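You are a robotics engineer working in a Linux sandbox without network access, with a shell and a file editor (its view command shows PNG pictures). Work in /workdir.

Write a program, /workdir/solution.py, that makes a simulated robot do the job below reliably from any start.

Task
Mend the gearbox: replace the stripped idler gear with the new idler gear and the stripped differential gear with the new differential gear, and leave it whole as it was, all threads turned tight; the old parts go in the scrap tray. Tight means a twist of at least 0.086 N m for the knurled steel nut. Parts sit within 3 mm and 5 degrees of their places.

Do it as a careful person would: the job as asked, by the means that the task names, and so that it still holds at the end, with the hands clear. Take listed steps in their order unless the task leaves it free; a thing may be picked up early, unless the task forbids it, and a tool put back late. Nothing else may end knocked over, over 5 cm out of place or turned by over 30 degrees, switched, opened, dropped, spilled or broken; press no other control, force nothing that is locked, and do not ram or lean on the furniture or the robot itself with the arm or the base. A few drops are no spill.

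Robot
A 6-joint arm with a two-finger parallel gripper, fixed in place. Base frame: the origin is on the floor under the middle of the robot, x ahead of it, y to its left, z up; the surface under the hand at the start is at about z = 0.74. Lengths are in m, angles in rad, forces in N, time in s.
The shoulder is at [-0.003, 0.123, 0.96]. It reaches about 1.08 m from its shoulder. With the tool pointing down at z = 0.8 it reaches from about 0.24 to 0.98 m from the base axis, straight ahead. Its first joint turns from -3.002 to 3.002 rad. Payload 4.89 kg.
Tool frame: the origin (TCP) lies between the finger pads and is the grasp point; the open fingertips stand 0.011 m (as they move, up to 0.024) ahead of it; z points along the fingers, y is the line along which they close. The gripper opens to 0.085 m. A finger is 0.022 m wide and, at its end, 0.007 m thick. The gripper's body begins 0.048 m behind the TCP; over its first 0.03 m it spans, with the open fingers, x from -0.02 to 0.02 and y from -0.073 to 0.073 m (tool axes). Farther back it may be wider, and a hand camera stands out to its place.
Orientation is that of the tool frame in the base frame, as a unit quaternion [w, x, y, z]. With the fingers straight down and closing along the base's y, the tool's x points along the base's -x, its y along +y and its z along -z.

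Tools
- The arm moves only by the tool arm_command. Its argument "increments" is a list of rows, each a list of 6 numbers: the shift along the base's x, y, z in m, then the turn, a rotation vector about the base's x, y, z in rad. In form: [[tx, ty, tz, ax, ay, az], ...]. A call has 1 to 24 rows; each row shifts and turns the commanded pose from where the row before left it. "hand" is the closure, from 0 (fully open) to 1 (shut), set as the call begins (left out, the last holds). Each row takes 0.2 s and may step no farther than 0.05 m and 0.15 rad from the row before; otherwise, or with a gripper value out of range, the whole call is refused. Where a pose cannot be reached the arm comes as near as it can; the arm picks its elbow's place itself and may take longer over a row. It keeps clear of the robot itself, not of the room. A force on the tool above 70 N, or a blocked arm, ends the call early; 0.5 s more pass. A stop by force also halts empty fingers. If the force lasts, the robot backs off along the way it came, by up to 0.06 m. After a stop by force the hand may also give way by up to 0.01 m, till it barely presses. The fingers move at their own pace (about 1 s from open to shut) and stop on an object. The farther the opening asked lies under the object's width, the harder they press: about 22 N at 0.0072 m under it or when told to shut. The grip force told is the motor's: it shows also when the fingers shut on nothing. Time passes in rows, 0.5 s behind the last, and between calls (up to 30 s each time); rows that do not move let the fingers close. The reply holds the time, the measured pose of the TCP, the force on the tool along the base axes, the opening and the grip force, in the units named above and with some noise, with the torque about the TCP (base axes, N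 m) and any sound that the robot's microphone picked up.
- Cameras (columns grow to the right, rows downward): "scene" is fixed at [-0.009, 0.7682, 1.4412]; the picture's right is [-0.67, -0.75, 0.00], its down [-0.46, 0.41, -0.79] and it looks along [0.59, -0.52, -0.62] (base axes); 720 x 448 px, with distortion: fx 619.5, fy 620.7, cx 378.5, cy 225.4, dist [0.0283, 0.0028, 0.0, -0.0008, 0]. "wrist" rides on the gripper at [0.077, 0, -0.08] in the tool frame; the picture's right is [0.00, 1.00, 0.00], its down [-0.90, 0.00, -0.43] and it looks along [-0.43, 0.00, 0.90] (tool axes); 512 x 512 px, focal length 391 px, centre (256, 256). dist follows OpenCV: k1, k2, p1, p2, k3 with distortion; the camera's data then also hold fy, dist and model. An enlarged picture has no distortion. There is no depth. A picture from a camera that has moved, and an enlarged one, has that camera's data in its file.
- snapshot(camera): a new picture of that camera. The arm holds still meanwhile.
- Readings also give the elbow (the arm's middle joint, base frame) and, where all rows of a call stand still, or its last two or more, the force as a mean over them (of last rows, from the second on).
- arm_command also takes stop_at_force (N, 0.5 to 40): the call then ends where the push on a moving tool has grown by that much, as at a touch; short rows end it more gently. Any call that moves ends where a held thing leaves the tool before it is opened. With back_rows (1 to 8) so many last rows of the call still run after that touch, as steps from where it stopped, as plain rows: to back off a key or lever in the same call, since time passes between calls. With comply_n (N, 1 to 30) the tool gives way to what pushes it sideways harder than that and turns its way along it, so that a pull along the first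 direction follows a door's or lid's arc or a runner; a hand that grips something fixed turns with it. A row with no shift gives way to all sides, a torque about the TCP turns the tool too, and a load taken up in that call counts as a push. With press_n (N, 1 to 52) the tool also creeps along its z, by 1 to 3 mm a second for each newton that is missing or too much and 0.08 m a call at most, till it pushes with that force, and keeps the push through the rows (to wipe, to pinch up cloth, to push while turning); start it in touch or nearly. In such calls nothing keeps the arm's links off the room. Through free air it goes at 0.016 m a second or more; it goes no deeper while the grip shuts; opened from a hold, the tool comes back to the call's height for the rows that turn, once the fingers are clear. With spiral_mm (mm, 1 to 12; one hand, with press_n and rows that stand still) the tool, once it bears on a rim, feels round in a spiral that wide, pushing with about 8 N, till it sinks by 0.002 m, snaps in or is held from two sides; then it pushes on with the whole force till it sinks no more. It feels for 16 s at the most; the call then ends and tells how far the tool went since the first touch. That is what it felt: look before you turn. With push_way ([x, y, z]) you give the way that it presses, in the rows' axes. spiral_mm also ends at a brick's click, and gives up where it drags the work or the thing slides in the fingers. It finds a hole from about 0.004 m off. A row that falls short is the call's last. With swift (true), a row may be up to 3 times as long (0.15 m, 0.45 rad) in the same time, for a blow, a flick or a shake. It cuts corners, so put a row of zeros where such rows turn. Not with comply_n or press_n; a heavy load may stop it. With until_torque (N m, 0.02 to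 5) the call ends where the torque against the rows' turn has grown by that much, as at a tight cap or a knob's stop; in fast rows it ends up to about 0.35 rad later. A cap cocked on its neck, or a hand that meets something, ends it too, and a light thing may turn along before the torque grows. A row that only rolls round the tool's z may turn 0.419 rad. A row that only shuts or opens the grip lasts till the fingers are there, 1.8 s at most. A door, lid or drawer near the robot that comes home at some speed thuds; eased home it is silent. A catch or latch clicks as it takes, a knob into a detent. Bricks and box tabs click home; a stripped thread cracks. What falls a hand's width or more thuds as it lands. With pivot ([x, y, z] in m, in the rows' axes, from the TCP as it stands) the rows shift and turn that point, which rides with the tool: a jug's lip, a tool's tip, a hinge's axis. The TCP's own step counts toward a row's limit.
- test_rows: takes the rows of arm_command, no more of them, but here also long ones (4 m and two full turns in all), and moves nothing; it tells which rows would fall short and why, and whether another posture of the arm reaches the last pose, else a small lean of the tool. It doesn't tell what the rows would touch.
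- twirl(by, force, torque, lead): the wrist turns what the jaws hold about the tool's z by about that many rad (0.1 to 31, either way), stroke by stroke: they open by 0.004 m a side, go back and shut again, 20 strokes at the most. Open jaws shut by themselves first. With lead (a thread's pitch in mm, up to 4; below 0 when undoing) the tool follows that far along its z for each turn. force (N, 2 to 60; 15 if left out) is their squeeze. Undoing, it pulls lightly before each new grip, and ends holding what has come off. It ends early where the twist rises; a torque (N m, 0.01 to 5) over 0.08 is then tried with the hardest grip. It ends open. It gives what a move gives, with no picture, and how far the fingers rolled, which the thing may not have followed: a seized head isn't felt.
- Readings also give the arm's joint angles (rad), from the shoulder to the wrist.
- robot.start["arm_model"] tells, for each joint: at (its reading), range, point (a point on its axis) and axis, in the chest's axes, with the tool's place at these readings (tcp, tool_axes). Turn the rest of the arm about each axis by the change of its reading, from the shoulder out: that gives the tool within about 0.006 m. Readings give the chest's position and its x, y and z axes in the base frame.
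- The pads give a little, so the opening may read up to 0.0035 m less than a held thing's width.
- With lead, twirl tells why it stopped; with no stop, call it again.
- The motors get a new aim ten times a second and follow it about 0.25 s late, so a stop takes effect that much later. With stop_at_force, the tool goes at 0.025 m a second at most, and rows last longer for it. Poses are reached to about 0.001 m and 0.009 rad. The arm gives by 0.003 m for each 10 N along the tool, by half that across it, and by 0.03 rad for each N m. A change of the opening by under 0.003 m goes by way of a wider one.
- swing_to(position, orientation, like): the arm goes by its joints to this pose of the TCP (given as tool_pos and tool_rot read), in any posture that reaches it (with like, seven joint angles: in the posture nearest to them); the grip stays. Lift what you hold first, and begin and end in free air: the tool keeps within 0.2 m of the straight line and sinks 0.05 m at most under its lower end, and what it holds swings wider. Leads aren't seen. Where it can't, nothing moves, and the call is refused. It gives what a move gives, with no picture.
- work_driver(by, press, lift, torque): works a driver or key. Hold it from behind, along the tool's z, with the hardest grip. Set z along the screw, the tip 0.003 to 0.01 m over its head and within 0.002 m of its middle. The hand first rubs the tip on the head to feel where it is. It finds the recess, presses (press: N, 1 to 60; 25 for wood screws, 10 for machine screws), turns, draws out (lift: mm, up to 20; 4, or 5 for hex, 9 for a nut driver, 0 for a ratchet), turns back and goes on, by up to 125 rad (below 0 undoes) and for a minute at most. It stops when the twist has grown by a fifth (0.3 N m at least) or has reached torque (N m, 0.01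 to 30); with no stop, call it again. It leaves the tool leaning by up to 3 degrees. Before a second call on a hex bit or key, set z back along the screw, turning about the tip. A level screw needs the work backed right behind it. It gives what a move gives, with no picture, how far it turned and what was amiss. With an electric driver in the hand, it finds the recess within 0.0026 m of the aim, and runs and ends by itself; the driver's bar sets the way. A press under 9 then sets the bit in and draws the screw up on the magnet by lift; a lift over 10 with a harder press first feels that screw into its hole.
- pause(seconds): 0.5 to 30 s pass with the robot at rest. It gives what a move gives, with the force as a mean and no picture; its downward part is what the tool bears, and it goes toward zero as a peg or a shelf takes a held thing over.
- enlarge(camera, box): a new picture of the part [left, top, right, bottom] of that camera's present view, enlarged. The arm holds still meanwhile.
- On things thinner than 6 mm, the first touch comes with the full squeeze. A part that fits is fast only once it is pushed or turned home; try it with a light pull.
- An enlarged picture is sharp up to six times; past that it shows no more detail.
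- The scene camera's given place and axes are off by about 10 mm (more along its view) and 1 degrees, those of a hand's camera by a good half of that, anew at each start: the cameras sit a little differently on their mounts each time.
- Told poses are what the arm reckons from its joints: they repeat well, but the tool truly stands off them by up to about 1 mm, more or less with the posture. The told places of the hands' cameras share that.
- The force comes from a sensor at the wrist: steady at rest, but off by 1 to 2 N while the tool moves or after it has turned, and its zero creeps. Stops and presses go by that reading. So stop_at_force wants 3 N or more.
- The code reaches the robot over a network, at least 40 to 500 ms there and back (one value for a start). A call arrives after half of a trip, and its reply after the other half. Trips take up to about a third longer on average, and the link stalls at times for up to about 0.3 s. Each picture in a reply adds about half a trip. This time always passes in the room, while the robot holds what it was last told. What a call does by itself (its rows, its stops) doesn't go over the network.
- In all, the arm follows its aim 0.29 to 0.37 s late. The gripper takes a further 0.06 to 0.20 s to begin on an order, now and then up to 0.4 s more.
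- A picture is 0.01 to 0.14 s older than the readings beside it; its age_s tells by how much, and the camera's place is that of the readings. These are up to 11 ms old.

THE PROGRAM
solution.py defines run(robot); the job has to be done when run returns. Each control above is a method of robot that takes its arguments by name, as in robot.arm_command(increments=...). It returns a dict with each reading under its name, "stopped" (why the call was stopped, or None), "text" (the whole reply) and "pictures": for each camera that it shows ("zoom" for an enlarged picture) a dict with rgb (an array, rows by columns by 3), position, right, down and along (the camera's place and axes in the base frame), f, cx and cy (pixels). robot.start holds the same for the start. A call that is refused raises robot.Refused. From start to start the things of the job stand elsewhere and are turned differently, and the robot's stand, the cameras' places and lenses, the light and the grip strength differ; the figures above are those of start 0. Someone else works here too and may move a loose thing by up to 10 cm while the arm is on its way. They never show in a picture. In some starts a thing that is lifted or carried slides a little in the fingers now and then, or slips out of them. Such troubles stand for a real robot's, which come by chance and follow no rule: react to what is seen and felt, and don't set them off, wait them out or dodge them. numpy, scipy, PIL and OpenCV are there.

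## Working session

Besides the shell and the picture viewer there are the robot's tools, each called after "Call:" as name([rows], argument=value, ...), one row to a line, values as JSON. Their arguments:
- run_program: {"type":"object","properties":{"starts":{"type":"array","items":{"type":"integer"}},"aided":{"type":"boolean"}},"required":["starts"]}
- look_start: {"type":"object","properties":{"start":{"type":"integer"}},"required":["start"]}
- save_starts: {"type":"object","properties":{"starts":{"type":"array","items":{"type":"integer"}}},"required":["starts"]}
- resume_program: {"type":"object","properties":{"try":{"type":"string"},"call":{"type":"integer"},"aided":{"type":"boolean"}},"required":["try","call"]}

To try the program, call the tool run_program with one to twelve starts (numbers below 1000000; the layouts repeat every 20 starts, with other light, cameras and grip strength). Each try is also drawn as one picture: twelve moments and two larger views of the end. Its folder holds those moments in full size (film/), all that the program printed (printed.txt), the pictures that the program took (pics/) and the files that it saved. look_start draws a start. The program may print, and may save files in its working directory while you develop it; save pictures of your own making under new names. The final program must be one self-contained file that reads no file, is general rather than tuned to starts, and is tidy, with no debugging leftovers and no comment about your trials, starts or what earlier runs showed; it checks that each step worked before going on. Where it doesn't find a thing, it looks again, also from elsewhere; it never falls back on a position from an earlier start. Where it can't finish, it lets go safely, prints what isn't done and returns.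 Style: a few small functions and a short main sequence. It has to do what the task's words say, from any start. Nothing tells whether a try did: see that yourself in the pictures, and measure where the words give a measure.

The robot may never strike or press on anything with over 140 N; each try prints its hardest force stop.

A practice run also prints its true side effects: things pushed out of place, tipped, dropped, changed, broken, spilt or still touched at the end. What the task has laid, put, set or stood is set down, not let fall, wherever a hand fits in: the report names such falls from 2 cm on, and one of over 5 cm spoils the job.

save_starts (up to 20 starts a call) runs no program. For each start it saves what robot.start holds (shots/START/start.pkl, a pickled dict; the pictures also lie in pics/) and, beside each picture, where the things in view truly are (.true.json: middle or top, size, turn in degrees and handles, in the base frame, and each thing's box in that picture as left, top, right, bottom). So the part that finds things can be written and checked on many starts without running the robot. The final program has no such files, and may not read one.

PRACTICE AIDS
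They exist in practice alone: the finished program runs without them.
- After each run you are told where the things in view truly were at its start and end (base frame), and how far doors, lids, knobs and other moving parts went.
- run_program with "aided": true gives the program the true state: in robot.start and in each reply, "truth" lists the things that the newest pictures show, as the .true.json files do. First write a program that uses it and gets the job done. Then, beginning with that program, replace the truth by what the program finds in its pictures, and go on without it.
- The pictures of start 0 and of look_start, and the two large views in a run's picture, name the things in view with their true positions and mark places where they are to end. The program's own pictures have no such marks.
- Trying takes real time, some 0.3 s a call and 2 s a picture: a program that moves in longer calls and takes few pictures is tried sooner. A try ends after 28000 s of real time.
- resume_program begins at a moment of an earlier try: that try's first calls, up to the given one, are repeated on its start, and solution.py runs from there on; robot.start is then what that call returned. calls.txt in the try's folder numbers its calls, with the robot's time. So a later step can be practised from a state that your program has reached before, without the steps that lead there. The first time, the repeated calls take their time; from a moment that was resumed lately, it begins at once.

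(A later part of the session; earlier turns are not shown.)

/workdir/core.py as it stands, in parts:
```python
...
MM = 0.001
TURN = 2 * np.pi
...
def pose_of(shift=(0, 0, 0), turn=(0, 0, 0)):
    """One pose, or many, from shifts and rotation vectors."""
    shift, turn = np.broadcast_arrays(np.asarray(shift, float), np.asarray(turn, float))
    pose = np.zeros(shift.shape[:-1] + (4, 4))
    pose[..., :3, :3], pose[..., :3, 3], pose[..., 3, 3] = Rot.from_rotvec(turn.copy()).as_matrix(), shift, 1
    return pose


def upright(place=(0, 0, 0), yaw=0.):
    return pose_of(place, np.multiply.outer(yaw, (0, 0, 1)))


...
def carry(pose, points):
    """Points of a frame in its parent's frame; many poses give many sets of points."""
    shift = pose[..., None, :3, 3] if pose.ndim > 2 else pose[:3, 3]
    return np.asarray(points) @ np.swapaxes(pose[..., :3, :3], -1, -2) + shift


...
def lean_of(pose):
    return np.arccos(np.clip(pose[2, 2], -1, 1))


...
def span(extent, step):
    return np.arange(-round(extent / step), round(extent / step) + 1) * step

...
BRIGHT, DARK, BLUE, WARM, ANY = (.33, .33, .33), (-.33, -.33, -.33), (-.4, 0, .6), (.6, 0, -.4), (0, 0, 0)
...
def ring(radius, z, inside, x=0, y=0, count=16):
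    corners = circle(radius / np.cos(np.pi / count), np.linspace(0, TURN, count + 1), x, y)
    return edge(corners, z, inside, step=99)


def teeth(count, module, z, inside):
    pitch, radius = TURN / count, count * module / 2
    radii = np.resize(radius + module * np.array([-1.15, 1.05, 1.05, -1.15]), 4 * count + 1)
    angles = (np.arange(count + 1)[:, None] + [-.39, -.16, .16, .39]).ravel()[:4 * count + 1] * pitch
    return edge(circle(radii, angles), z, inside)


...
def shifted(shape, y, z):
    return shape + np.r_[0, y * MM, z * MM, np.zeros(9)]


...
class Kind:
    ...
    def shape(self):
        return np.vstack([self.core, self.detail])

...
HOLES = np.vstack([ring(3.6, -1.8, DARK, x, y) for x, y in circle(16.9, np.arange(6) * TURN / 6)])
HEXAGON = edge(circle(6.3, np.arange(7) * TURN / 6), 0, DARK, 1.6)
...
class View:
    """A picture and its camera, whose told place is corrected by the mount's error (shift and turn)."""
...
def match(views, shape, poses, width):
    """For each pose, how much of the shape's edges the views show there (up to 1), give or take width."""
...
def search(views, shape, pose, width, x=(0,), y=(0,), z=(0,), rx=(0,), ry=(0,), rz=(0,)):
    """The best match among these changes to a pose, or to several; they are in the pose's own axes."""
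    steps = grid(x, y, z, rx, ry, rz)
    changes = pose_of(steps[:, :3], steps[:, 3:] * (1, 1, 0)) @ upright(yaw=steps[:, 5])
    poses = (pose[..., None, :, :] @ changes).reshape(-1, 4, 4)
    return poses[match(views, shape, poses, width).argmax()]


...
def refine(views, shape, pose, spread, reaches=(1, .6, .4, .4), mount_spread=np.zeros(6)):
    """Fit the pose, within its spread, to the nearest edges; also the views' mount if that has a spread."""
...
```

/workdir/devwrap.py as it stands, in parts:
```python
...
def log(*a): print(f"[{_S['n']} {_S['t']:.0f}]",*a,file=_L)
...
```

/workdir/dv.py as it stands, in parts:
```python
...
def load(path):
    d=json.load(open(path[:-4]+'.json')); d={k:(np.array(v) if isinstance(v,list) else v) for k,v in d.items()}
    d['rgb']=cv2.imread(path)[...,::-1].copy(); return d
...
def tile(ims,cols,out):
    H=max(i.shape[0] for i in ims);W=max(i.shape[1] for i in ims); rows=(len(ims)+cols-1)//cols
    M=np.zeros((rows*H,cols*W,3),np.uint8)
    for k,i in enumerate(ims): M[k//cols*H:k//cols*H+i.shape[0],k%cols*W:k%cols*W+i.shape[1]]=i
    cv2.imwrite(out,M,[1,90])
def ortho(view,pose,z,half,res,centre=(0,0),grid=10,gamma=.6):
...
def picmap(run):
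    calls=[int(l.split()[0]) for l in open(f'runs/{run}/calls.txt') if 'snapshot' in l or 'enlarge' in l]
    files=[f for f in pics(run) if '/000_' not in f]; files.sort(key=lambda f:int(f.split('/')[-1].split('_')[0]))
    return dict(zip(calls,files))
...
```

```bash
cd /workdir && cat devwrap.py dv.py mm.py lg.sh tr.sh x1.py; cat fake.py | head -120
```

```text
# ======== practice-only logging ========
import time as _time, traceback as _tb, pickle as _pk, functools as _ft
_L=open('log.txt','w',buffering=1); _S={'n':0,'t':0,'truth':[],'pics':[],'rec':[]}
def log(*a): print(f"[{_S['n']} {_S['t']:.0f}]",*a,file=_L)
def _f(p):
    return 'None' if p is None else f"({p[0,3]*1e3:.1f} {p[1,3]*1e3:.1f} {p[2,3]*1e3:.1f} y{np.degrees(yaw_of(p)):.1f} l{np.degrees(lean_of(p)):.1f})"
_SKIP=('tool_pos','tool_rot','contact_force','ft_torque','finger_gap','grip_force','joint','elbow','chest','clock','mean force')
class _Robot:
    def __init__(s,r): s._r=r; s.start=r.start; s.Refused=r.Refused
    def __getattr__(s,k):
        def call(**kw):
            _S['n']+=1
            try: r=getattr(s._r,k)(**kw)
            except s._r.Refused as e:
                log('REFUSED',k,e); raise
            _S['t']=r.get('clock',_S['t'])
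            if k in('snapshot','enlarge'):
                _S['pics'].append(_S['n']); _S['truth']=r.get('truth',[])
                for t in _S['truth']:
                    if 'centre' in t:
                        key=f"{t['name']} {t['centre']} yaw {t['yaw']} tilt {t['tilt']}"
                        if key not in _S.setdefault('seen',set()): _S['seen'].add(key); log('   T',key)
            elif k=='test_rows':
                if 'fall short' in r['text']: log('  ? ',r['text'][:130])
            elif 'tool_pos' in r:
                a=Arm.__new__(Arm); a.reading=r
                ex=' | '.join(l for l in r['text'].split('\n') if not l.startswith(_SKIP))
                o={q:(round(v,2) if isinstance(v,float) else v) for q,v in kw.items() if q!='increments'}
                log('  .',len(kw.get('increments',[])),o,_f(a.pose),'F',r['contact_force'],'Tz',r['ft_torque'][2],'gap',r['finger_gap'],r['grip_force'],('STOP '+str(r['stopped'])[:90] if r['stopped'] else ''),ex[:200] if 'sound' in ex or 'spiral_mm' in kw or r['stopped'] else '')
            return r
        return call
def _true(part,pose,kind=None):
    c=carry(pose,(0,0,-(kind or part.kind).height/2)); name={'spur gear':'spur gear','cover':'gearbox cover'}.get(part.name,'knurled steel nut' if 'nut' in part.name else part.name.replace('new ',''))
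    T=[t for t in _S['truth'] if t['name']==name and 'centre' in t]
    if not T: return ''
    t=min(T,key=lambda t:norm(c-t['centre'])); return f"err {((c-t['centre'])*1e3).round(1).tolist()} true yaw {t['yaw']} tilt {t['tilt']}"
_fp=fit_part
def kname(kind):
    for n in('NUT','SPUR','COVER','IDLER','DIFF'):
        k=globals()[n]
        if kind is k: return n
        if kind in k.upsets: return f'{n}.upsets[{k.upsets.index(kind)}]'
    return 'other'
def fit_part(views,kind,tint,guess):
    t=_time.process_time(); pose,score=_fp(views,kind,tint,guess); pics=_S['pics'][-len(views):]; part=_S['part']
    log(' FIT',kname(kind),part.name,pics,f'{score:.2f}',_f(pose),'moved',_f(inv(guess)@pose),_true(part,pose,kind),f'{_time.process_time()-t:.1f}s')
    _S['rec'].append((kname(kind),part.name,pics,views[0].mount,guess,pose,score,_S['truth'],views[0].grey)); _pk.dump(_S['rec'],open('rec.pkl','wb'))
    return pose,score
_in=Bench.inspect
def _inspect(s,part,guess): _S['part']=part; return _in(s,part,guess)
Bench.inspect=_inspect
_fh=fit_held
def fit_held(view,kind,hand,load):
    t=_time.process_time(); pose,score=_fh(view,kind,hand,load); pics=_S['pics'][-1:]; part=_S['m'].held
    log(' FIT held',part.name,pics,f'{score:.2f}',_f(pose),'slid',_f(inv(hand)@pose@inv(upright(yaw=yaw_of(load)))-np.pad(load[:3,3:],((0,1),(3,0)))),_true(part,pose),f'{_time.process_time()-t:.1f}s')
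    _S['rec'].append(('fit_held',part.name,pics,view.mount,(hand,load),pose,score,_S['truth'])); _pk.dump(_S['rec'],open('rec.pkl','wb'))
    return pose,score
_fm=fit_mount
def fit_mount(views,case):
    pose,score=_fm(views,case); log(' MOUNT',f'{score:.2f}',views[0].mount.round(4),_f(pose),[round(float(match([v],WHOLE,pose[None],.0003)[0]),2) for v in views]); return pose,score
_rf=refine
def refine(views,shape,*a,**k):
    pose,score=_rf(views,shape,*a,**k)
    if shape is CASE: log(' CASE',_S['pics'][-1],f'{score:.2f}',_f(pose))
    return pose,score
def _wrapm(cls,name):
    f=getattr(cls,name)
    def g(s,*a,**k):
        _S['m']=s; log('>',name,*[x.name for x in a if isinstance(x,Part)])
        try: r=f(s,*a,**k)
        except Trouble as e:
            if not getattr(e,'seen',0): log('TROUBLE',e); e.seen=1
            raise
        if name=='calibrate': log(' CAL',s.mount.round(4),round(s.grey,3),_f(s.case))
        if name=='find_tray': log(' TRAY',_f(inv(s.case)@s.tray))
        if name=='find' : log(' OFFSET',a[0].name,_f(s.offset(a[0])))
        if name=='see_grip' : log(' LOAD',s.held.name,_f(s.load))
        return r
    setattr(cls,name,g)
for _n in 'calibrate find_case find_tray find pick_up lay_down insert tighten recover see_grip let_go tip_over'.split(): _wrapm(Mechanic,_n)
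_ps=persist
def persist(m,step,part):
    log('STEP',step.__name__,part.name); return _ps(m,step,part)
_run=run
def run(robot):
    try: _run(_Robot(robot))
    except Exception:
        log('CRASH',_tb.format_exc()); print(_tb.format_exc()[-600:])
    log('END')
import json,glob,pickle,sys
from core import *
np.set_printoptions(precision=4,suppress=True,linewidth=200)
def load(path):
    d=json.load(open(path[:-4]+'.json')); d={k:(np.array(v) if isinstance(v,list) else v) for k,v in d.items()}
    d['rgb']=cv2.imread(path)[...,::-1].copy(); return d
def pics(run): return sorted(glob.glob(f'runs/{run}/pics/*.png'))
def truth(s):
    T={}
    for c in('scene','wrist'):
        for t in json.load(open(f'shots/{s%20}/pics/000_{c}.true.json'))['things']: T[t['name']]=t
    return T
def box0(s):
    c=truth(s)['gearbox cover']; return pose_of([*c['centre'][:2],.749],[0,0,np.radians(c['yaw']+90)])
def draw(view,items,k=2,gamma=.75):
    im=cv2.resize((255*(view.rgb/255)**gamma).astype(np.uint8)[...,::-1],None,fx=k,fy=k,interpolation=cv2.INTER_CUBIC)
    for shape,pose,col in items:
        px,n=view.trace(shape,pose); ok=view.inside(px)
        for p,m,o in zip(px,n,ok):
            if not o: continue
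            p=(p+.5)*k-.5; t=m[::-1]*(-1,1)*1.2
            cv2.line(im,tuple(((p-t)*16).astype(int).tolist()),tuple(((p+t)*16).astype(int).tolist()),col,1,cv2.LINE_AA,4)
    return im
def tile(ims,cols,out):
    H=max(i.shape[0] for i in ims);W=max(i.shape[1] for i in ims); rows=(len(ims)+cols-1)//cols
    M=np.zeros((rows*H,cols*W,3),np.uint8)
    for k,i in enumerate(ims): M[k//cols*H:k//cols*H+i.shape[0],k%cols*W:k%cols*W+i.shape[1]]=i
    cv2.imwrite(out,M,[1,90])
def ortho(view,pose,z,half,res,centre=(0,0),grid=10,gamma=.6):
    gx,gy=np.meshgrid(np.arange(-half[0],half[0]+1e-9,res)+centre[0],np.arange(-half[1],half[1]+1e-9,res)+centre[1],indexing='ij')
    uv=view.project(carry(pose,np.stack([gx,gy,0*gx+z],-1)*MM)).astype(np.float32)
    im=(255*(np.clip(cv2.remap(view.rgb,uv,None,cv2.INTER_CUBIC),0,255)/255)**gamma).astype(np.uint8)[...,::-1].copy()
    if grid:
        for x in np.arange(-300,300,grid):
            for y in np.arange(-300,300,grid):
                i,j=round((x-centre[0]+half[0])/res),round((y-centre[1]+half[1])/res)
                if 0<=i<im.shape[0] and 0<=j<im.shape[1]: cv2.drawMarker(im,(j,i),(0,255,0) if x and y else (0,0,255),0,5)
    return im
def picmap(run):
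    calls=[int(l.split()[0]) for l in open(f'runs/{run}/calls.txt') if 'snapshot' in l or 'enlarge' in l]
    files=[f for f in pics(run) if '/000_' not in f]; files.sort(key=lambda f:int(f.split('/')[-1].split('_')[0]))
    return dict(zip(calls,files))
def recs(run): return pickle.load(open(f'runs/{run}/rec.pkl','rb'))
import sys
from dv import *
run=sys.argv[1]; cols=int(sys.argv[2]); size=int(sys.argv[3]); M=picmap(run); ims=[]
for n in sys.argv[4:]:
    im=cv2.imread(M[int(n)]); im=cv2.resize(im,None,fx=size/im.shape[1],fy=size/im.shape[1],interpolation=cv2.INTER_AREA); cv2.putText(im,n,(5,18),0,.6,(0,255,0),2); ims.append(im)
tile(ims,cols,'v/a.jpg')
#!/bin/bash
# lg.sh run from to : log lines of calls in a range
awk -v a=$2 -v b=$3 '{n=substr($1,2)+0; if(n>=a&&n<=b)print}' runs/$1/log.txt | cut -c1-${4:-200}
#!/bin/bash
# troubles, spirals, sounds and slides of the tries of a batch
for d in runs/$1_*; do echo "== ${d#runs/} $(tail -1 $d/log.txt)"; grep -E 'TROUBLE|CRASH|REFUSED|spiral_mm|sound|FIT held' $d/log.txt | grep -v -E 'FIT held.*slid \(-?[01]\.[0-9] -?[01]\.[0-9] -?[01]\.[0-9] y-?[0-9]\.[0-9] l[012]\.' | sed -E 's/ +FIT held/ held/; s/\([^)]*\) slid/slid/; s/true yaw.*tilt/tilt/; s/; the commanded pose.*//; s/  \. 5 .*spiral_mm.: 3\}/ spiral/; s/ F \[.*gap/ gap/; s/stopped in row [0-9]*: //' | cut -c1-${2:-150}; done

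def _where(m,part):
    """dev: the true centre of a part, from a fresh picture"""
    m.hover(upright((*part.pose[:2,3],m.floor),yaw_of(m.case)),.16); m.look()
    name={'spur gear':'spur gear','cover':'gearbox cover'}.get(part.name,'knurled steel nut' if 'nut' in part.name else part.name.replace('new ',''))
    t=min([t for t in _S['truth'] if t['name']==name and 'centre' in t],key=lambda t:norm(np.subtract(t['centre'],part.pose[:3,3])))
    log('WHERE',part.name,t['centre'],t['yaw'],t['tilt']); return t
def _shoot(m,part,t,tag):
    pose=upright(t['centre']); pics=[]
    for side in(-.7,.7):
        m.hover(upright(np.add(t['centre'],(0,0,.008)),yaw_of(m.case)+side),.08); m.look(carry(pose,footprint(part.proper,.008))); pics.append(_S['pics'][-1])
    log('SHOT',tag,pics,t['centre'],t['yaw'],t['tilt'],m.mount.tolist(),m.grey)
def _turn(m,part,slant):
    """dev: tip a part from whichever way it lies"""
    t=_where(m,part); k=part.proper; r=k.discs[0][1]
    if 60<t['tilt']<120:
        part.kind=replace(on_side(k.shape,k.shape,r,12),width=2*r*MM-(3*MM if r>10 else 0)); part.pose=upright((*t['centre'][:2],m.floor+2*r*MM),_S['yaw'])
    else:
        part.kind=replace(k,slant=slant,axis=(0,0,-1)) if k is not DIFF else replace(k,slant=slant,axis=(0,0,-1),width=.05,depth=.0265)
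        part.pose=upright((*t['centre'][:2],t['centre'][2]+k.height/2))
    part.fallen=False
    m.pick_up(part); m.tip_over(); _S['yaw']=yaw_of(m.arm.aim)
    t=_where(m,part); part.pose=upright(t['centre']); _shoot(m,part,t,part.name); return t
def _run(robot):
    top_nut = make_part("spur gear's nut", NUT, STEEL, 38, 68, 67)
    spur = make_part("spur gear", SPUR, ORANGE, 38, 56, 67)
    nuts = [make_part("cover's nut", NUT, STEEL, y, 44, 43) for y in (-66, 66)]
    cover = make_part("cover", COVER, NAVY, 0, 32, 67)
    old = [make_part("stripped idler gear", IDLER, BROWN, 15, 28, 27), make_part("stripped differential gear", DIFF, BROWN, -24, 42, 27)]
    new = [Part(gear.name.replace("stripped", "new"), gear.kind, WHITE, gear.seat, gear.pin_top) for gear in old]
    m = Mechanic(robot, [top_nut, spur, *nuts, cover] + old + new)
    m.find_gearbox(); m.find_tray()
    for g in new: persist(m,locate,g)
    def attempt(part,slant,n):
        try:
            for i in range(n):
                t=_turn(m,part,slant)
                if t['tilt']>120 and part.proper is not NUT or t['tilt']<20: break
        except Trouble as e:
            log('FAILED',e); m.recover()
    attempt(new[0],-.45,2)
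    attempt(new[1],-.75,2)
    persist(m,set_aside,top_nut); attempt(top_nut,-.3,4)
    persist(m,set_aside,spur); attempt(spur,-.65,2)
import pickle,sys
from dv import *
import core
class Fake:
    class Refused(Exception): pass
    def __init__(s,n):
        s.start=pickle.load(open(f'shots/{n}/start.pkl','rb')); s.p=np.array(s.start['tool_pos']); s.R=Rot.from_quat(np.roll(s.start['tool_rot'],-1)); s.gap=.085; s.width=0; s.verbose=True
    def reply(s,stop=None):
        return dict(tool_pos=s.p.tolist(),tool_rot=np.roll(s.R.as_quat(),1).tolist(),finger_gap=s.gap,stopped=stop,text='',**{'joint angles':[np.arctan2(s.p[1],s.p[0])-.19]})
    def arm_command(s,increments,hand=None,stop_at_force=None,**k):
        assert len(increments)<=24
        for r in increments:
            assert norm(r[:3])<=.05 and (norm(r[3:])<=.15 or (norm(r[:5])<1e-9 and abs(r[5])<.419)),r
            s.p=s.p+r[:3]; s.R=Rot.from_rotvec(r[3:])*s.R
        if hand is not None: s.gap=max(np.interp(hand,CLOSURES[::-1],GAPS[::-1]),s.width-MM)
        r=s.reply('touch' if stop_at_force==3.5 else None)
        if s.verbose:
            a=Arm.__new__(Arm); a.reading=r; p=inv(s.case)@a.pose
            print(len(increments),(p[:3,3]*1e3).round(1),'yaw %.0f lean %.0f'%(np.degrees(yaw_of(p)),np.degrees(lean_of(p))),hand,stop_at_force)
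        return r
    def test_rows(s,increments): assert len(increments)<=24; return dict(text='fine')
def setup(n):
    r=Fake(n); top_nut = make_part("spur gear's nut", NUT, STEEL, 38, 68, 67); spur = make_part("spur gear", SPUR, ORANGE, 38, 56, 67)
    nuts = [make_part("cover's nut", NUT, STEEL, y, 44, 43) for y in (-66, 66)]; cover = make_part("cover", COVER, NAVY, 0, 32, 67)
    old = [make_part("stripped idler gear", IDLER, BROWN, 15, 28, 27), make_part("stripped differential gear", DIFF, BROWN, -24, 42, 27)]
    new = [Part(gear.name.replace("stripped", "new"), gear.kind, WHITE, gear.seat, gear.pin_top) for gear in old]
    m = Mechanic(r, [top_nut, spur, *nuts, cover] + old + new); m.set_case(box0(n)); r.case=m.case; m.tray=m.case@upright((.06,.212,0))
    return r,m
if __name__=='__main__':
    for n in (10,11):
        r,m=setup(n); r.verbose=False; m.hover(m.case,.2); r.verbose=n==10
        nut=m.parts[0]; nut.mounted=False; nut.kind=NUT.upsets[n-10]; nut.pose=m.case@upright((.02,-.14,nut.kind.height),1); r.width=.018
        m.pick_up(nut); print('axis',m.load[0,:3]@nut.kind.axis); r.verbose=True; m.tip_over(); print(inv(m.case)@nut.pose)
        r.verbose=False; nut.kind=NUT; m.pick_up(nut); m.lay_aside()
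        for p in m.parts[1:7]:
            r.width=p.kind.width; m.pick_up(p); r.verbose=p.kind is COVER and n==10
            m.lay_aside() if 'stripped' not in p.name else m.lay_down(m.free_place(m.tray, TRAY_FLOOR, (0, .03 if p.kind is IDLER else -.02)))
            r.verbose=False; print(p.name,((inv(m.case)@p.pose)[:3,3]*1e3).round(),np.degrees(yaw_of(inv(m.case)@p.pose)).round())
```

```bash
cd /workdir && ls runs | tail -20; for s in 10 11 12; do echo == $s; grep -E "SHOT|WHERE" runs/018_start$s/log.txt | cut -c1-220; done
```

```text
015_start10
015_start11
015_start12
015_start13
015_start14
015_start15
015_start16
015_start17
015_start18
015_start5
015_start7
015_start9
016_start11
017_start10
017_start11
017_start12
017_start5
018_start10
018_start11
018_start12
== 10
[47 72] WHERE new idler gear [0.382, 0.628, 0.756] -165.0 0
[62 99] WHERE new differential gear [0.281, 0.485, 0.76] 48.0 15
[84 144] WHERE new differential gear [0.302, 0.548, 0.773] -117.0 90
[90 152] SHOT new differential gear [87, 90] [0.302, 0.548, 0.773] -117.0 90 [3.574191255144705e-05, 0.0008929427216772185, 0.01136279513153557, 0.008664077029477975, -0.0020126288321633008, -0.0036135720138828105] -0.05
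[93 155] WHERE new differential gear [0.302, 0.548, 0.773] -117.0 90
[114 197] WHERE new differential gear [0.295, 0.555, 0.764] 170.0 139
[120 204] SHOT new differential gear [117, 120] [0.295, 0.555, 0.764] 170.0 139 [3.574191255144705e-05, 0.0008929427216772185, 0.01136279513153557, 0.008664077029477975, -0.0020126288321633008, -0.0036135720138828105] -0
[161 320] WHERE spur gear's nut [0.364, 0.546, 0.755] 157.0 0
[181 364] WHERE spur gear's nut [0.356, 0.555, 0.758] -125.0 90
[187 372] SHOT spur gear's nut [184, 187] [0.356, 0.555, 0.758] -125.0 90 [3.574191255144705e-05, 0.0008929427216772185, 0.01136279513153557, 0.008664077029477975, -0.0020126288321633008, -0.0036135720138828105] -0.05404
[190 375] WHERE spur gear's nut [0.356, 0.555, 0.758] -125.0 90
[212 418] WHERE spur gear's nut [0.352, 0.553, 0.755] 161.0 180
[218 425] SHOT spur gear's nut [215, 218] [0.352, 0.553, 0.755] 161.0 180 [3.574191255144705e-05, 0.0008929427216772185, 0.01136279513153557, 0.008664077029477975, -0.0020126288321633008, -0.0036135720138828105] -0.05404
[221 428] WHERE spur gear's nut [0.352, 0.553, 0.755] 161.0 180
[241 472] WHERE spur gear's nut [0.356, 0.552, 0.758] 56.0 90
[247 480] SHOT spur gear's nut [244, 247] [0.356, 0.552, 0.758] 56.0 90 [3.574191255144705e-05, 0.0008929427216772185, 0.01136279513153557, 0.008664077029477975, -0.0020126288321633008, -0.0036135720138828105] -0.0540454
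[250 483] WHERE spur gear's nut [0.356, 0.552, 0.758] 56.0 90
[286 551] WHERE spur gear [0.407, 0.546, 0.754] -45.0 0
[308 598] WHERE spur gear [0.377, 0.481, 0.754] -27.0 180
[314 606] SHOT spur gear [311, 314] [0.377, 0.481, 0.754] -27.0 180 [3.574191255144705e-05, 0.0008929427216772185, 0.01136279513153557, 0.008664077029477975, -0.0020126288321633008, -0.0036135720138828105] -0.05404544
== 11
[49 67] WHERE new idler gear [0.221, -0.741, 0.756] -22.0 0
[70 108] WHERE new idler gear [0.083, -0.659, 0.763] 95.0 90
[76 114] SHOT new idler gear [73, 76] [0.083, -0.659, 0.763] 95.0 90 [-0.006101968190974711, 0.003427948331640609, 0.014873951794254497, 0.006495751784258066, -0.006759359673628525, -0.0004933203880088171] -0.092437
[79 117] WHERE new idler gear [0.083, -0.659, 0.763] 95.0 90
[99 152] WHERE new idler gear [0.078, -0.662, 0.756] 16.0 180
[105 159] SHOT new idler gear [102, 105] [0.078, -0.662, 0.756] 16.0 180 [-0.006101968190974711, 0.003427948331640609, 0.014873951794254497, 0.006495751784258066, -0.006759359673628525, -0.0004933203880088171] -0.092437
[109 162] WHERE new differential gear [-0.05, -0.594, 0.763] -176.0 0
[157 210] WHERE new differential gear [0.024, -0.704, 0.764] -70.0 139
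[163 216] SHOT new differential gear [160, 163] [0.024, -0.704, 0.764] -70.0 139 [-0.006101968190974711, 0.003427948331640609, 0.014873951794254497, 0.006495751784258066, -0.006759359673628525, -0.0004933203880088171] -0
[204 323] WHERE spur gear's nut [0.079, -0.604, 0.755] 26.0 0
[242 366] WHERE spur gear's nut [0.364, -0.599, 0.758] 123.0 90
[248 373] SHOT spur gear's nut [245, 248] [0.364, -0.599, 0.758] 123.0 90 [-0.006101968190974711, 0.003427948331640609, 0.014873951794254497, 0.006495751784258066, -0.006759359673628525, -0.0004933203880088171] -0.092437
[251 375] WHERE spur gear's nut [0.364, -0.599, 0.758] 123.0 90
[289 418] WHERE spur gear's nut [0.344, -0.593, 0.755] 166.0 180
[295 424] SHOT spur gear's nut [292, 295] [0.344, -0.593, 0.755] 166.0 180 [-0.006101968190974711, 0.003427948331640609, 0.014873951794254497, 0.006495751784258066, -0.006759359673628525, -0.0004933203880088171] -0.09243
[298 427] WHERE spur gear's nut [0.344, -0.593, 0.755] 166.0 180
[336 469] WHERE spur gear's nut [0.362, -0.595, 0.758] 123.0 90
[342 475] SHOT spur gear's nut [339, 342] [0.362, -0.595, 0.758] 123.0 90 [-0.006101968190974711, 0.003427948331640609, 0.014873951794254497, 0.006495751784258066, -0.006759359673628525, -0.0004933203880088171] -0.092437
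[345 478] WHERE spur gear's nut [0.362, -0.595, 0.758] 123.0 90
[385 520] WHERE spur gear's nut [0.345, -0.592, 0.755] 47.0 0
[391 526] SHOT spur gear's nut [388, 391] [0.345, -0.592, 0.755] 47.0 0 [-0.006101968190974711, 0.003427948331640609, 0.014873951794254497, 0.006495751784258066, -0.006759359673628525, -0.0004933203880088171] -0.092437
[416 568] WHERE spur gear [0.04, -0.615, 0.754] -180.0 0
== 12
[46 62] WHERE new idler gear [0.665, -0.151, 0.756] -23.0 0
[67 102] WHERE new idler gear [0.609, -0.019, 0.763] 176.0 90
[73 108] SHOT new idler gear [70, 73] [0.609, -0.019, 0.763] 176.0 90 [-0.0032510797804504972, -0.0014021102970178364, -0.0012093849369935212, 0.0010313114160219355, -0.004146968479322586, -0.007452060684746304] -0.03443
[76 111] WHERE new idler gear [0.609, -0.019, 0.763] 176.0 90
[96 145] WHERE new idler gear [0.606, -0.024, 0.756] -149.0 180
[102 152] SHOT new idler gear [99, 102] [0.606, -0.024, 0.756] -149.0 180 [-0.0032510797804504972, -0.0014021102970178364, -0.0012093849369935212, 0.0010313114160219355, -0.004146968479322586, -0.007452060684746304] -0.0
[105 154] WHERE new differential gear [0.713, -0.026, 0.763] 136.0 0
[128 200] WHERE new differential gear [0.661, -0.034, 0.764] 32.0 139
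[134 206] SHOT new differential gear [131, 134] [0.661, -0.034, 0.764] 32.0 139 [-0.0032510797804504972, -0.0014021102970178364, -0.0012093849369935212, 0.0010313114160219355, -0.004146968479322586, -0.007452060684746304
[175 313] WHERE spur gear's nut [0.644, -0.093, 0.755] 133.0 0
[196 356] WHERE spur gear's nut [0.607, -0.079, 0.758] -9.0 90
[202 362] SHOT spur gear's nut [199, 202] [0.607, -0.079, 0.758] -9.0 90 [-0.0032510797804504972, -0.0014021102970178364, -0.0012093849369935212, 0.0010313114160219355, -0.004146968479322586, -0.007452060684746304] -0.03
[205 364] WHERE spur gear's nut [0.607, -0.079, 0.758] -9.0 90
[225 401] WHERE spur gear's nut [0.586, -0.065, 0.755] 36.0 180
[231 408] SHOT spur gear's nut [228, 231] [0.586, -0.065, 0.755] 36.0 180 [-0.0032510797804504972, -0.0014021102970178364, -0.0012093849369935212, 0.0010313114160219355, -0.004146968479322586, -0.007452060684746304] -0.0
[234 410] WHERE spur gear's nut [0.586, -0.065, 0.755] 36.0 180
[255 452] WHERE spur gear's nut [0.606, -0.082, 0.758] 171.0 90
[261 459] SHOT spur gear's nut [258, 261] [0.606, -0.082, 0.758] 171.0 90 [-0.0032510797804504972, -0.0014021102970178364, -0.0012093849369935212, 0.0010313114160219355, -0.004146968479322586, -0.007452060684746304] -0.0
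[264 461] WHERE spur gear's nut [0.606, -0.082, 0.758] 171.0 90
[284 498] WHERE spur gear's nut [0.606, -0.087, 0.755] 116.0 0
[290 504] SHOT spur gear's nut [287, 290] [0.606, -0.087, 0.755] 116.0 0 [-0.0032510797804504972, -0.0014021102970178364, -0.0012093849369935212, 0.0010313114160219355, -0.004146968479322586, -0.007452060684746304] -0.03
[315 547] WHERE spur gear [0.674, -0.102, 0.754] -90.0 0
[336 590] WHERE spur gear [0.643, -0.147, 0.754] -103.0 180
[342 596] SHOT spur gear [339, 342] [0.643, -0.147, 0.754] -103.0 180 [-0.0032510797804504972, -0.0014021102970178364, -0.0012093849369935212, 0.0010313114160219355, -0.004146968479322586, -0.007452060684746304] -0.03443
```

```bash
cd /workdir && python3 - <<'E'
from dv import *
ims=[]
for run,ns in (('018_start10',[87,90,117,120,311,314]),('018_start11',[73,76,102,105,160,163]),('018_start12',[70,73,99,102,131,134]),('018_start12',[199,202,228,231,339,342])):
    M=picmap(run)
    for n in ns:
        im=cv2.imread(M[n]); im=cv2.resize(im,(330,330),interpolation=cv2.INTER_AREA); cv2.putText(im,run[-2:]+':'+str(n),(5,18),0,.6,(0,255,0),2); ims.append(im)
tile(ims,6,'v/a.jpg')
E
```

```text
(no output)
```

View /workdir/v/a.jpg

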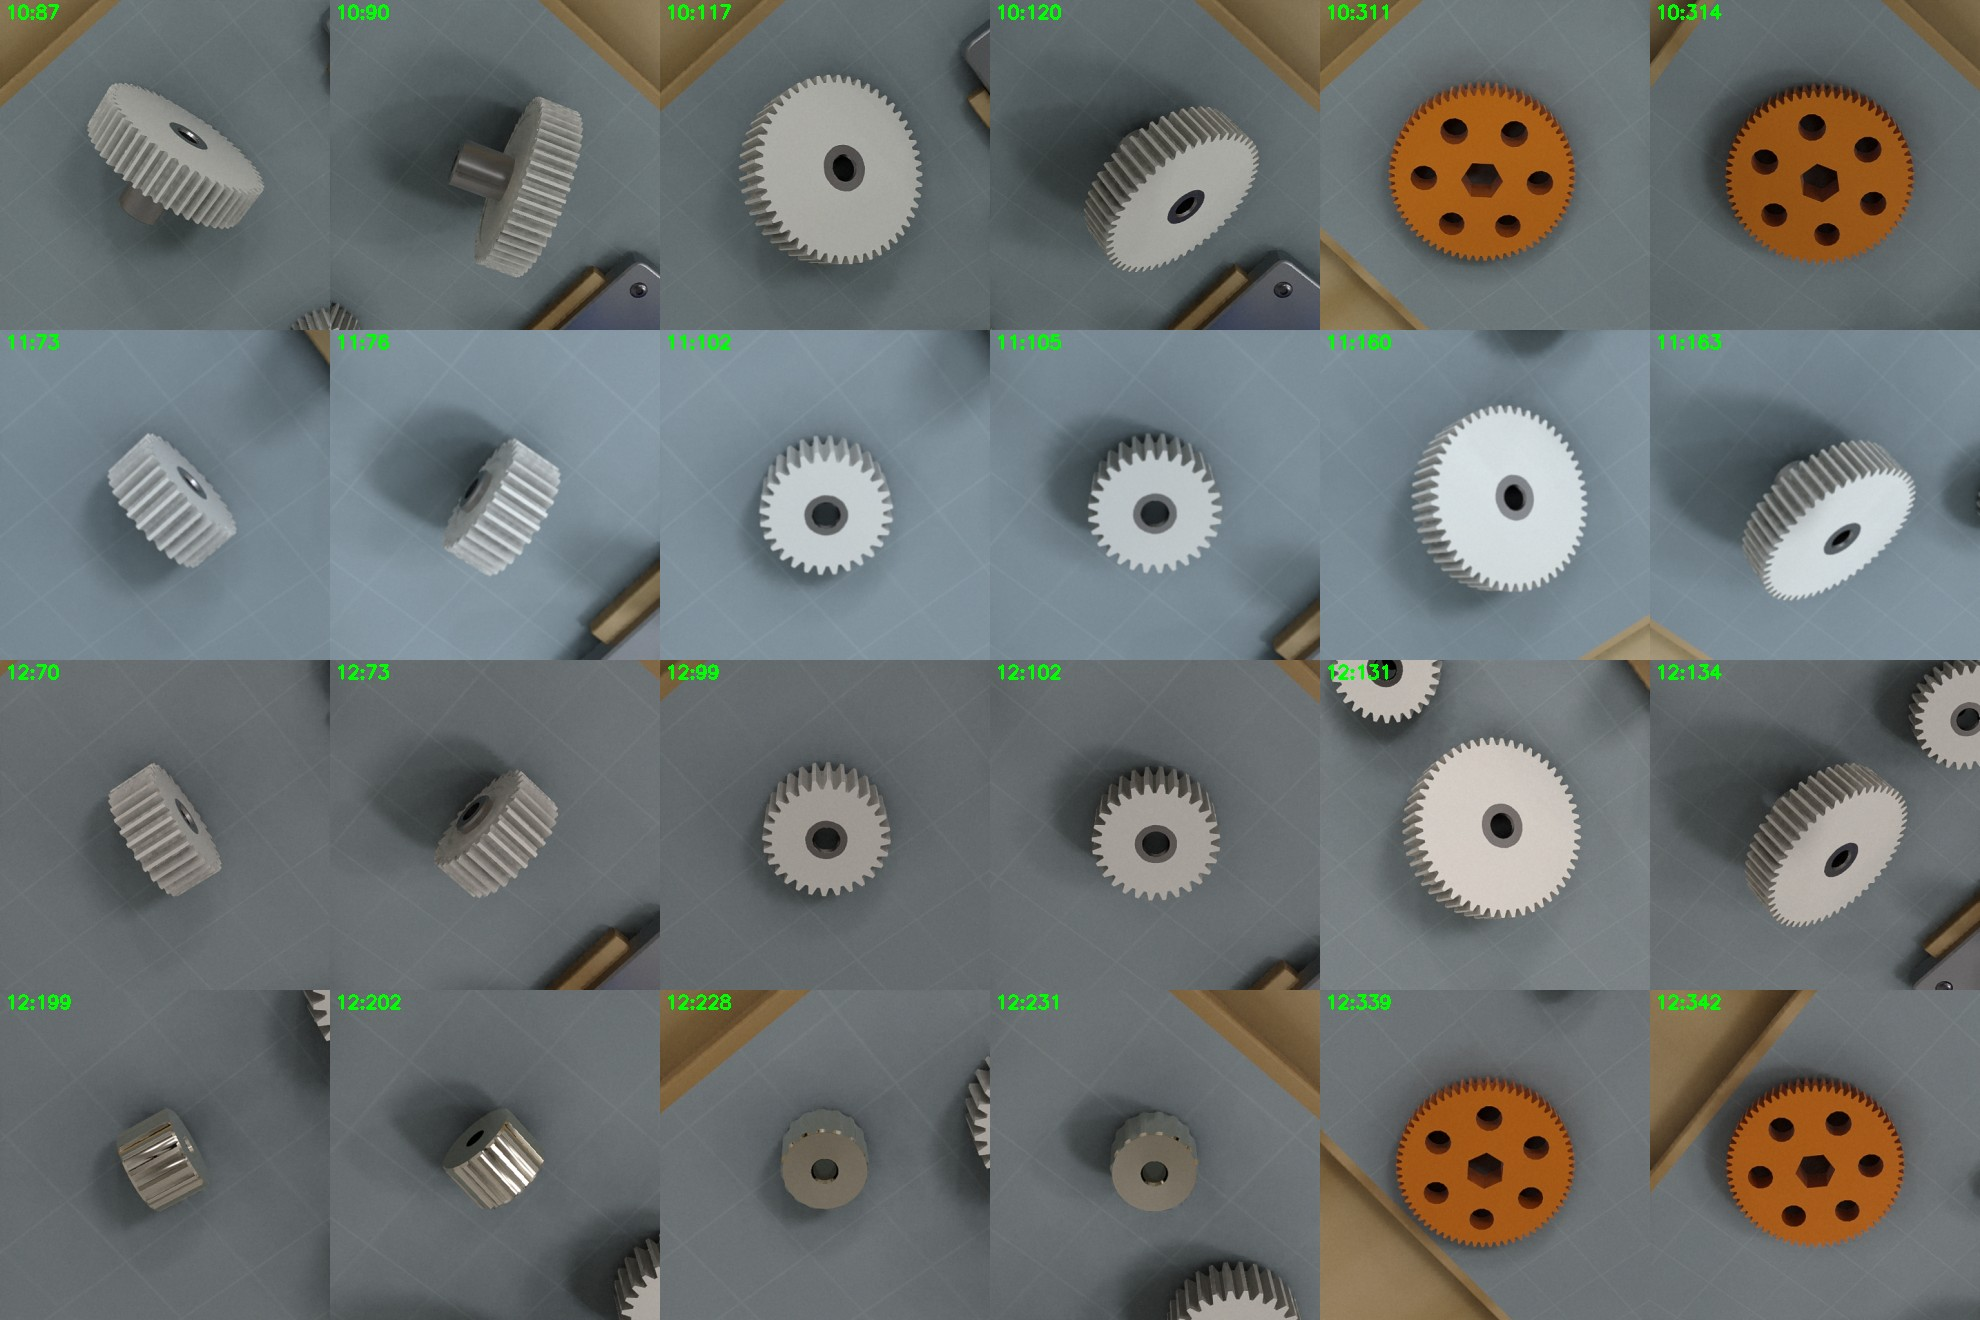

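```bash
cd /workdir && cat > shots.py <<'E'
import re,ast
from dv import *
def shots():
    out=[]
    for s in (10,11,12):
        run=f'018_start{s}'; M=picmap(run)
        for l in open(f'runs/{run}/log.txt'):
            m=re.match(r'\[\d+ \d+\] SHOT (.*?) (\[.*?\]) (\[.*?\]) (\S+) (\S+) (\[.*?\]) (\S+)',l)
            if m:
                name=m[1]; ps=ast.literal_eval(m[2]); c=np.array(ast.literal_eval(m[3])); mount=np.array(ast.literal_eval(m[6])); grey=float(m[7])
                out.append(dict(run=run,name=name,pics=ps,c=c,yaw=float(m[4]),tilt=float(m[5]),mount=mount,grey=grey,views=[View(load(M[p]),mount,grey) for p in ps]))
    return out
E
cat > t15.py <<'E'
from shots import *
ims=[]
for s in shots():
    if s['tilt']<120 or 'nut' in s['name']: continue
    v=s['views']
    if 'idler' in s['name']: shape=np.vstack([teeth(28,1,0,ANY),ring(4.75,0,DARK,count=24)]); h=.007; p=TURN/28
    elif 'spur' in s['name']: shape=np.vstack([teeth(66,.8,0,WARM),shifted(HOLES,0,1.8),HEXAGON]); h=.005; p=TURN/6
    else: shape=np.vstack([teeth(50,1,0,ANY),ring(5,0,DARK,count=24)]); h=.014; p=TURN/50
    starts=upright(s['c'],np.arange(36)*TURN/36)@pose_of(turn=(0,np.radians(180-s['tilt']),0))@upright((0,0,h))
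    if s['tilt']==180: starts=starts[0]
    pose=search(v,shape[::3],starts,.6*MM,span(.002,.001),span(.002,.001),span(.002,.001),rz=span(p/2,.025))
    pose,sc=refine(v,shape,pose,(.002,.002,.002,.1,.1,.1))
    print(s['name'],s['tilt'],sc,(carry(pose,(0,0,-h))-s['c'])*1e3,np.degrees(lean_of(pose)),pose[2,3]-.749)
    for w in v:
        for col in (DARK,ANY):
            rs=np.arange(2,8,.05); sc=[match([w],ring(r,0,col,count=32),pose[None],.2*MM)[0] for r in rs]
            print('   ',[(round(rs[i],2),round(sc[i],2)) for i in range(1,len(rs)-1) if sc[i]>max(sc[i-1],sc[i+1],.3)])
    ims.append(cv2.resize(ortho(v[0],pose,0,(14,14),.06,grid=2),(470,470)))
tile(ims,4,'v/a.jpg')
E
python3 t15.py
```

```text
new differential gear 139.0 0.5467305720080052 [ 0.0939 -0.8155 -0.1043] 41.314726340582446 0.02541099152354631
    [(np.float64(3.3), np.float64(0.35)), (np.float64(3.8), np.float64(0.67)), (np.float64(6.3), np.float64(0.8)), (np.float64(6.4), np.float64(0.79))]
    [(np.float64(2.9), np.float64(0.33)), (np.float64(3.05), np.float64(0.3)), (np.float64(3.3), np.float64(0.34)), (np.float64(3.8), np.float64(0.68)), (np.float64(6.3), np.float64(0.79)), (np.float64(6.4), np.float64(0.79))]
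    [(np.float64(6.35), np.float64(0.72))]
    [(np.float64(3.65), np.float64(0.51)), (np.float64(3.8), np.float64(0.48)), (np.float64(6.35), np.float64(0.72))]
spur gear 180.0 0.6314478863691795 [-0.0884 -0.8558 -0.3153] 0.031392464694876825 0.009684693394118815
    [(np.float64(5.55), np.float64(0.46))]
    [(np.float64(5.4), np.float64(0.49)), (np.float64(5.55), np.float64(0.51))]
    [(np.float64(5.55), np.float64(0.46))]
    [(np.float64(5.5), np.float64(0.53))]
new idler gear 180.0 0.766936672616727 [-0.1501 -0.4746 -0.3356] 0.7364715399142236 0.01366379079180946
    [(np.float64(3.3), np.float64(0.67)), (np.float64(4.75), np.float64(0.8)), (np.float64(4.9), np.float64(0.81))]
    [(np.float64(3.3), np.float64(0.67)), (np.float64(4.75), np.float64(0.8)), (np.float64(4.9), np.float64(0.81))]
    [(np.float64(3.2), np.float64(0.81)), (np.float64(4.85), np.float64(0.79))]
    [(np.float64(3.2), np.float64(0.81)), (np.float64(4.85), np.float64(0.79))]
new differential gear 139.0 0.6006593701414653 [ 0.63   -0.0047 -0.6636] 41.08771670602514 0.024888298311514956
    [(np.float64(3.2), np.float64(0.62)), (np.float64(3.75), np.float64(0.77)), (np.float64(6.35), np.float64(0.74))]
    [(np.float64(3.2), np.float64(0.62)), (np.float64(3.75), np.float64(0.77)), (np.float64(6.35), np.float64(0.74))]
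    [(np.float64(6.25), np.float64(0.8))]
    [(np.float64(3.95), np.float64(0.51)), (np.float64(6.25), np.float64(0.8)), (np.float64(6.45), np.float64(0.8))]
new idler gear 180.0 0.6905689973781917 [-0.4297 -0.0887 -0.0348] 0.11888497110430492 0.013965191134177046
    [(np.float64(3.25), np.float64(0.51)), (np.float64(4.9), np.float64(0.76))]
    [(np.float64(3.25), np.float64(0.59)), (np.float64(4.9), np.float64(0.76))]
    [(np.float64(3.35), np.float64(0.79)), (np.float64(4.95), np.float64(0.79))]
    [(np.float64(3.35), np.float64(0.79)), (np.float64(4.95), np.float64(0.79))]
new differential gear 139.0 0.5297014663177368 [-0.4522 -0.9424  0.0026] 41.271796401745554 0.025524836157965858
    [(np.float64(3.75), np.float64(0.81)), (np.float64(6.3), np.float64(0.76))]
    [(np.float64(3.75), np.float64(0.81)), (np.float64(6.3), np.float64(0.76))]
    [(np.float64(6.2), np.float64(0.65)), (np.float64(6.35), np.float64(0.65))]
    [(np.float64(3.4), np.float64(0.44)), (np.float64(3.5), np.float64(0.44)), (np.float64(3.85), np.float64(0.39)), (np.float64(4.25), np.float64(0.37)), (np.float64(6.2), np.float64(0.68))]
spur gear 180.0 0.6847453557407469 [-0.1442 -0.4444  0.3656] 0.14477832767829296 0.010365562143583973
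    [(np.float64(5.45), np.float64(0.48)), (np.float64(5.6), np.float64(0.48))]
    [(np.float64(5.45), np.float64(0.53)), (np.float64(5.6), np.float64(0.53))]
    [(np.float64(5.3), np.float64(0.49)), (np.float64(5.4), np.float64(0.49)), (np.float64(5.55), np.float64(0.54))]
    [(np.float64(5.3), np.float64(0.56)), (np.float64(5.55), np.float64(0.55))]
```

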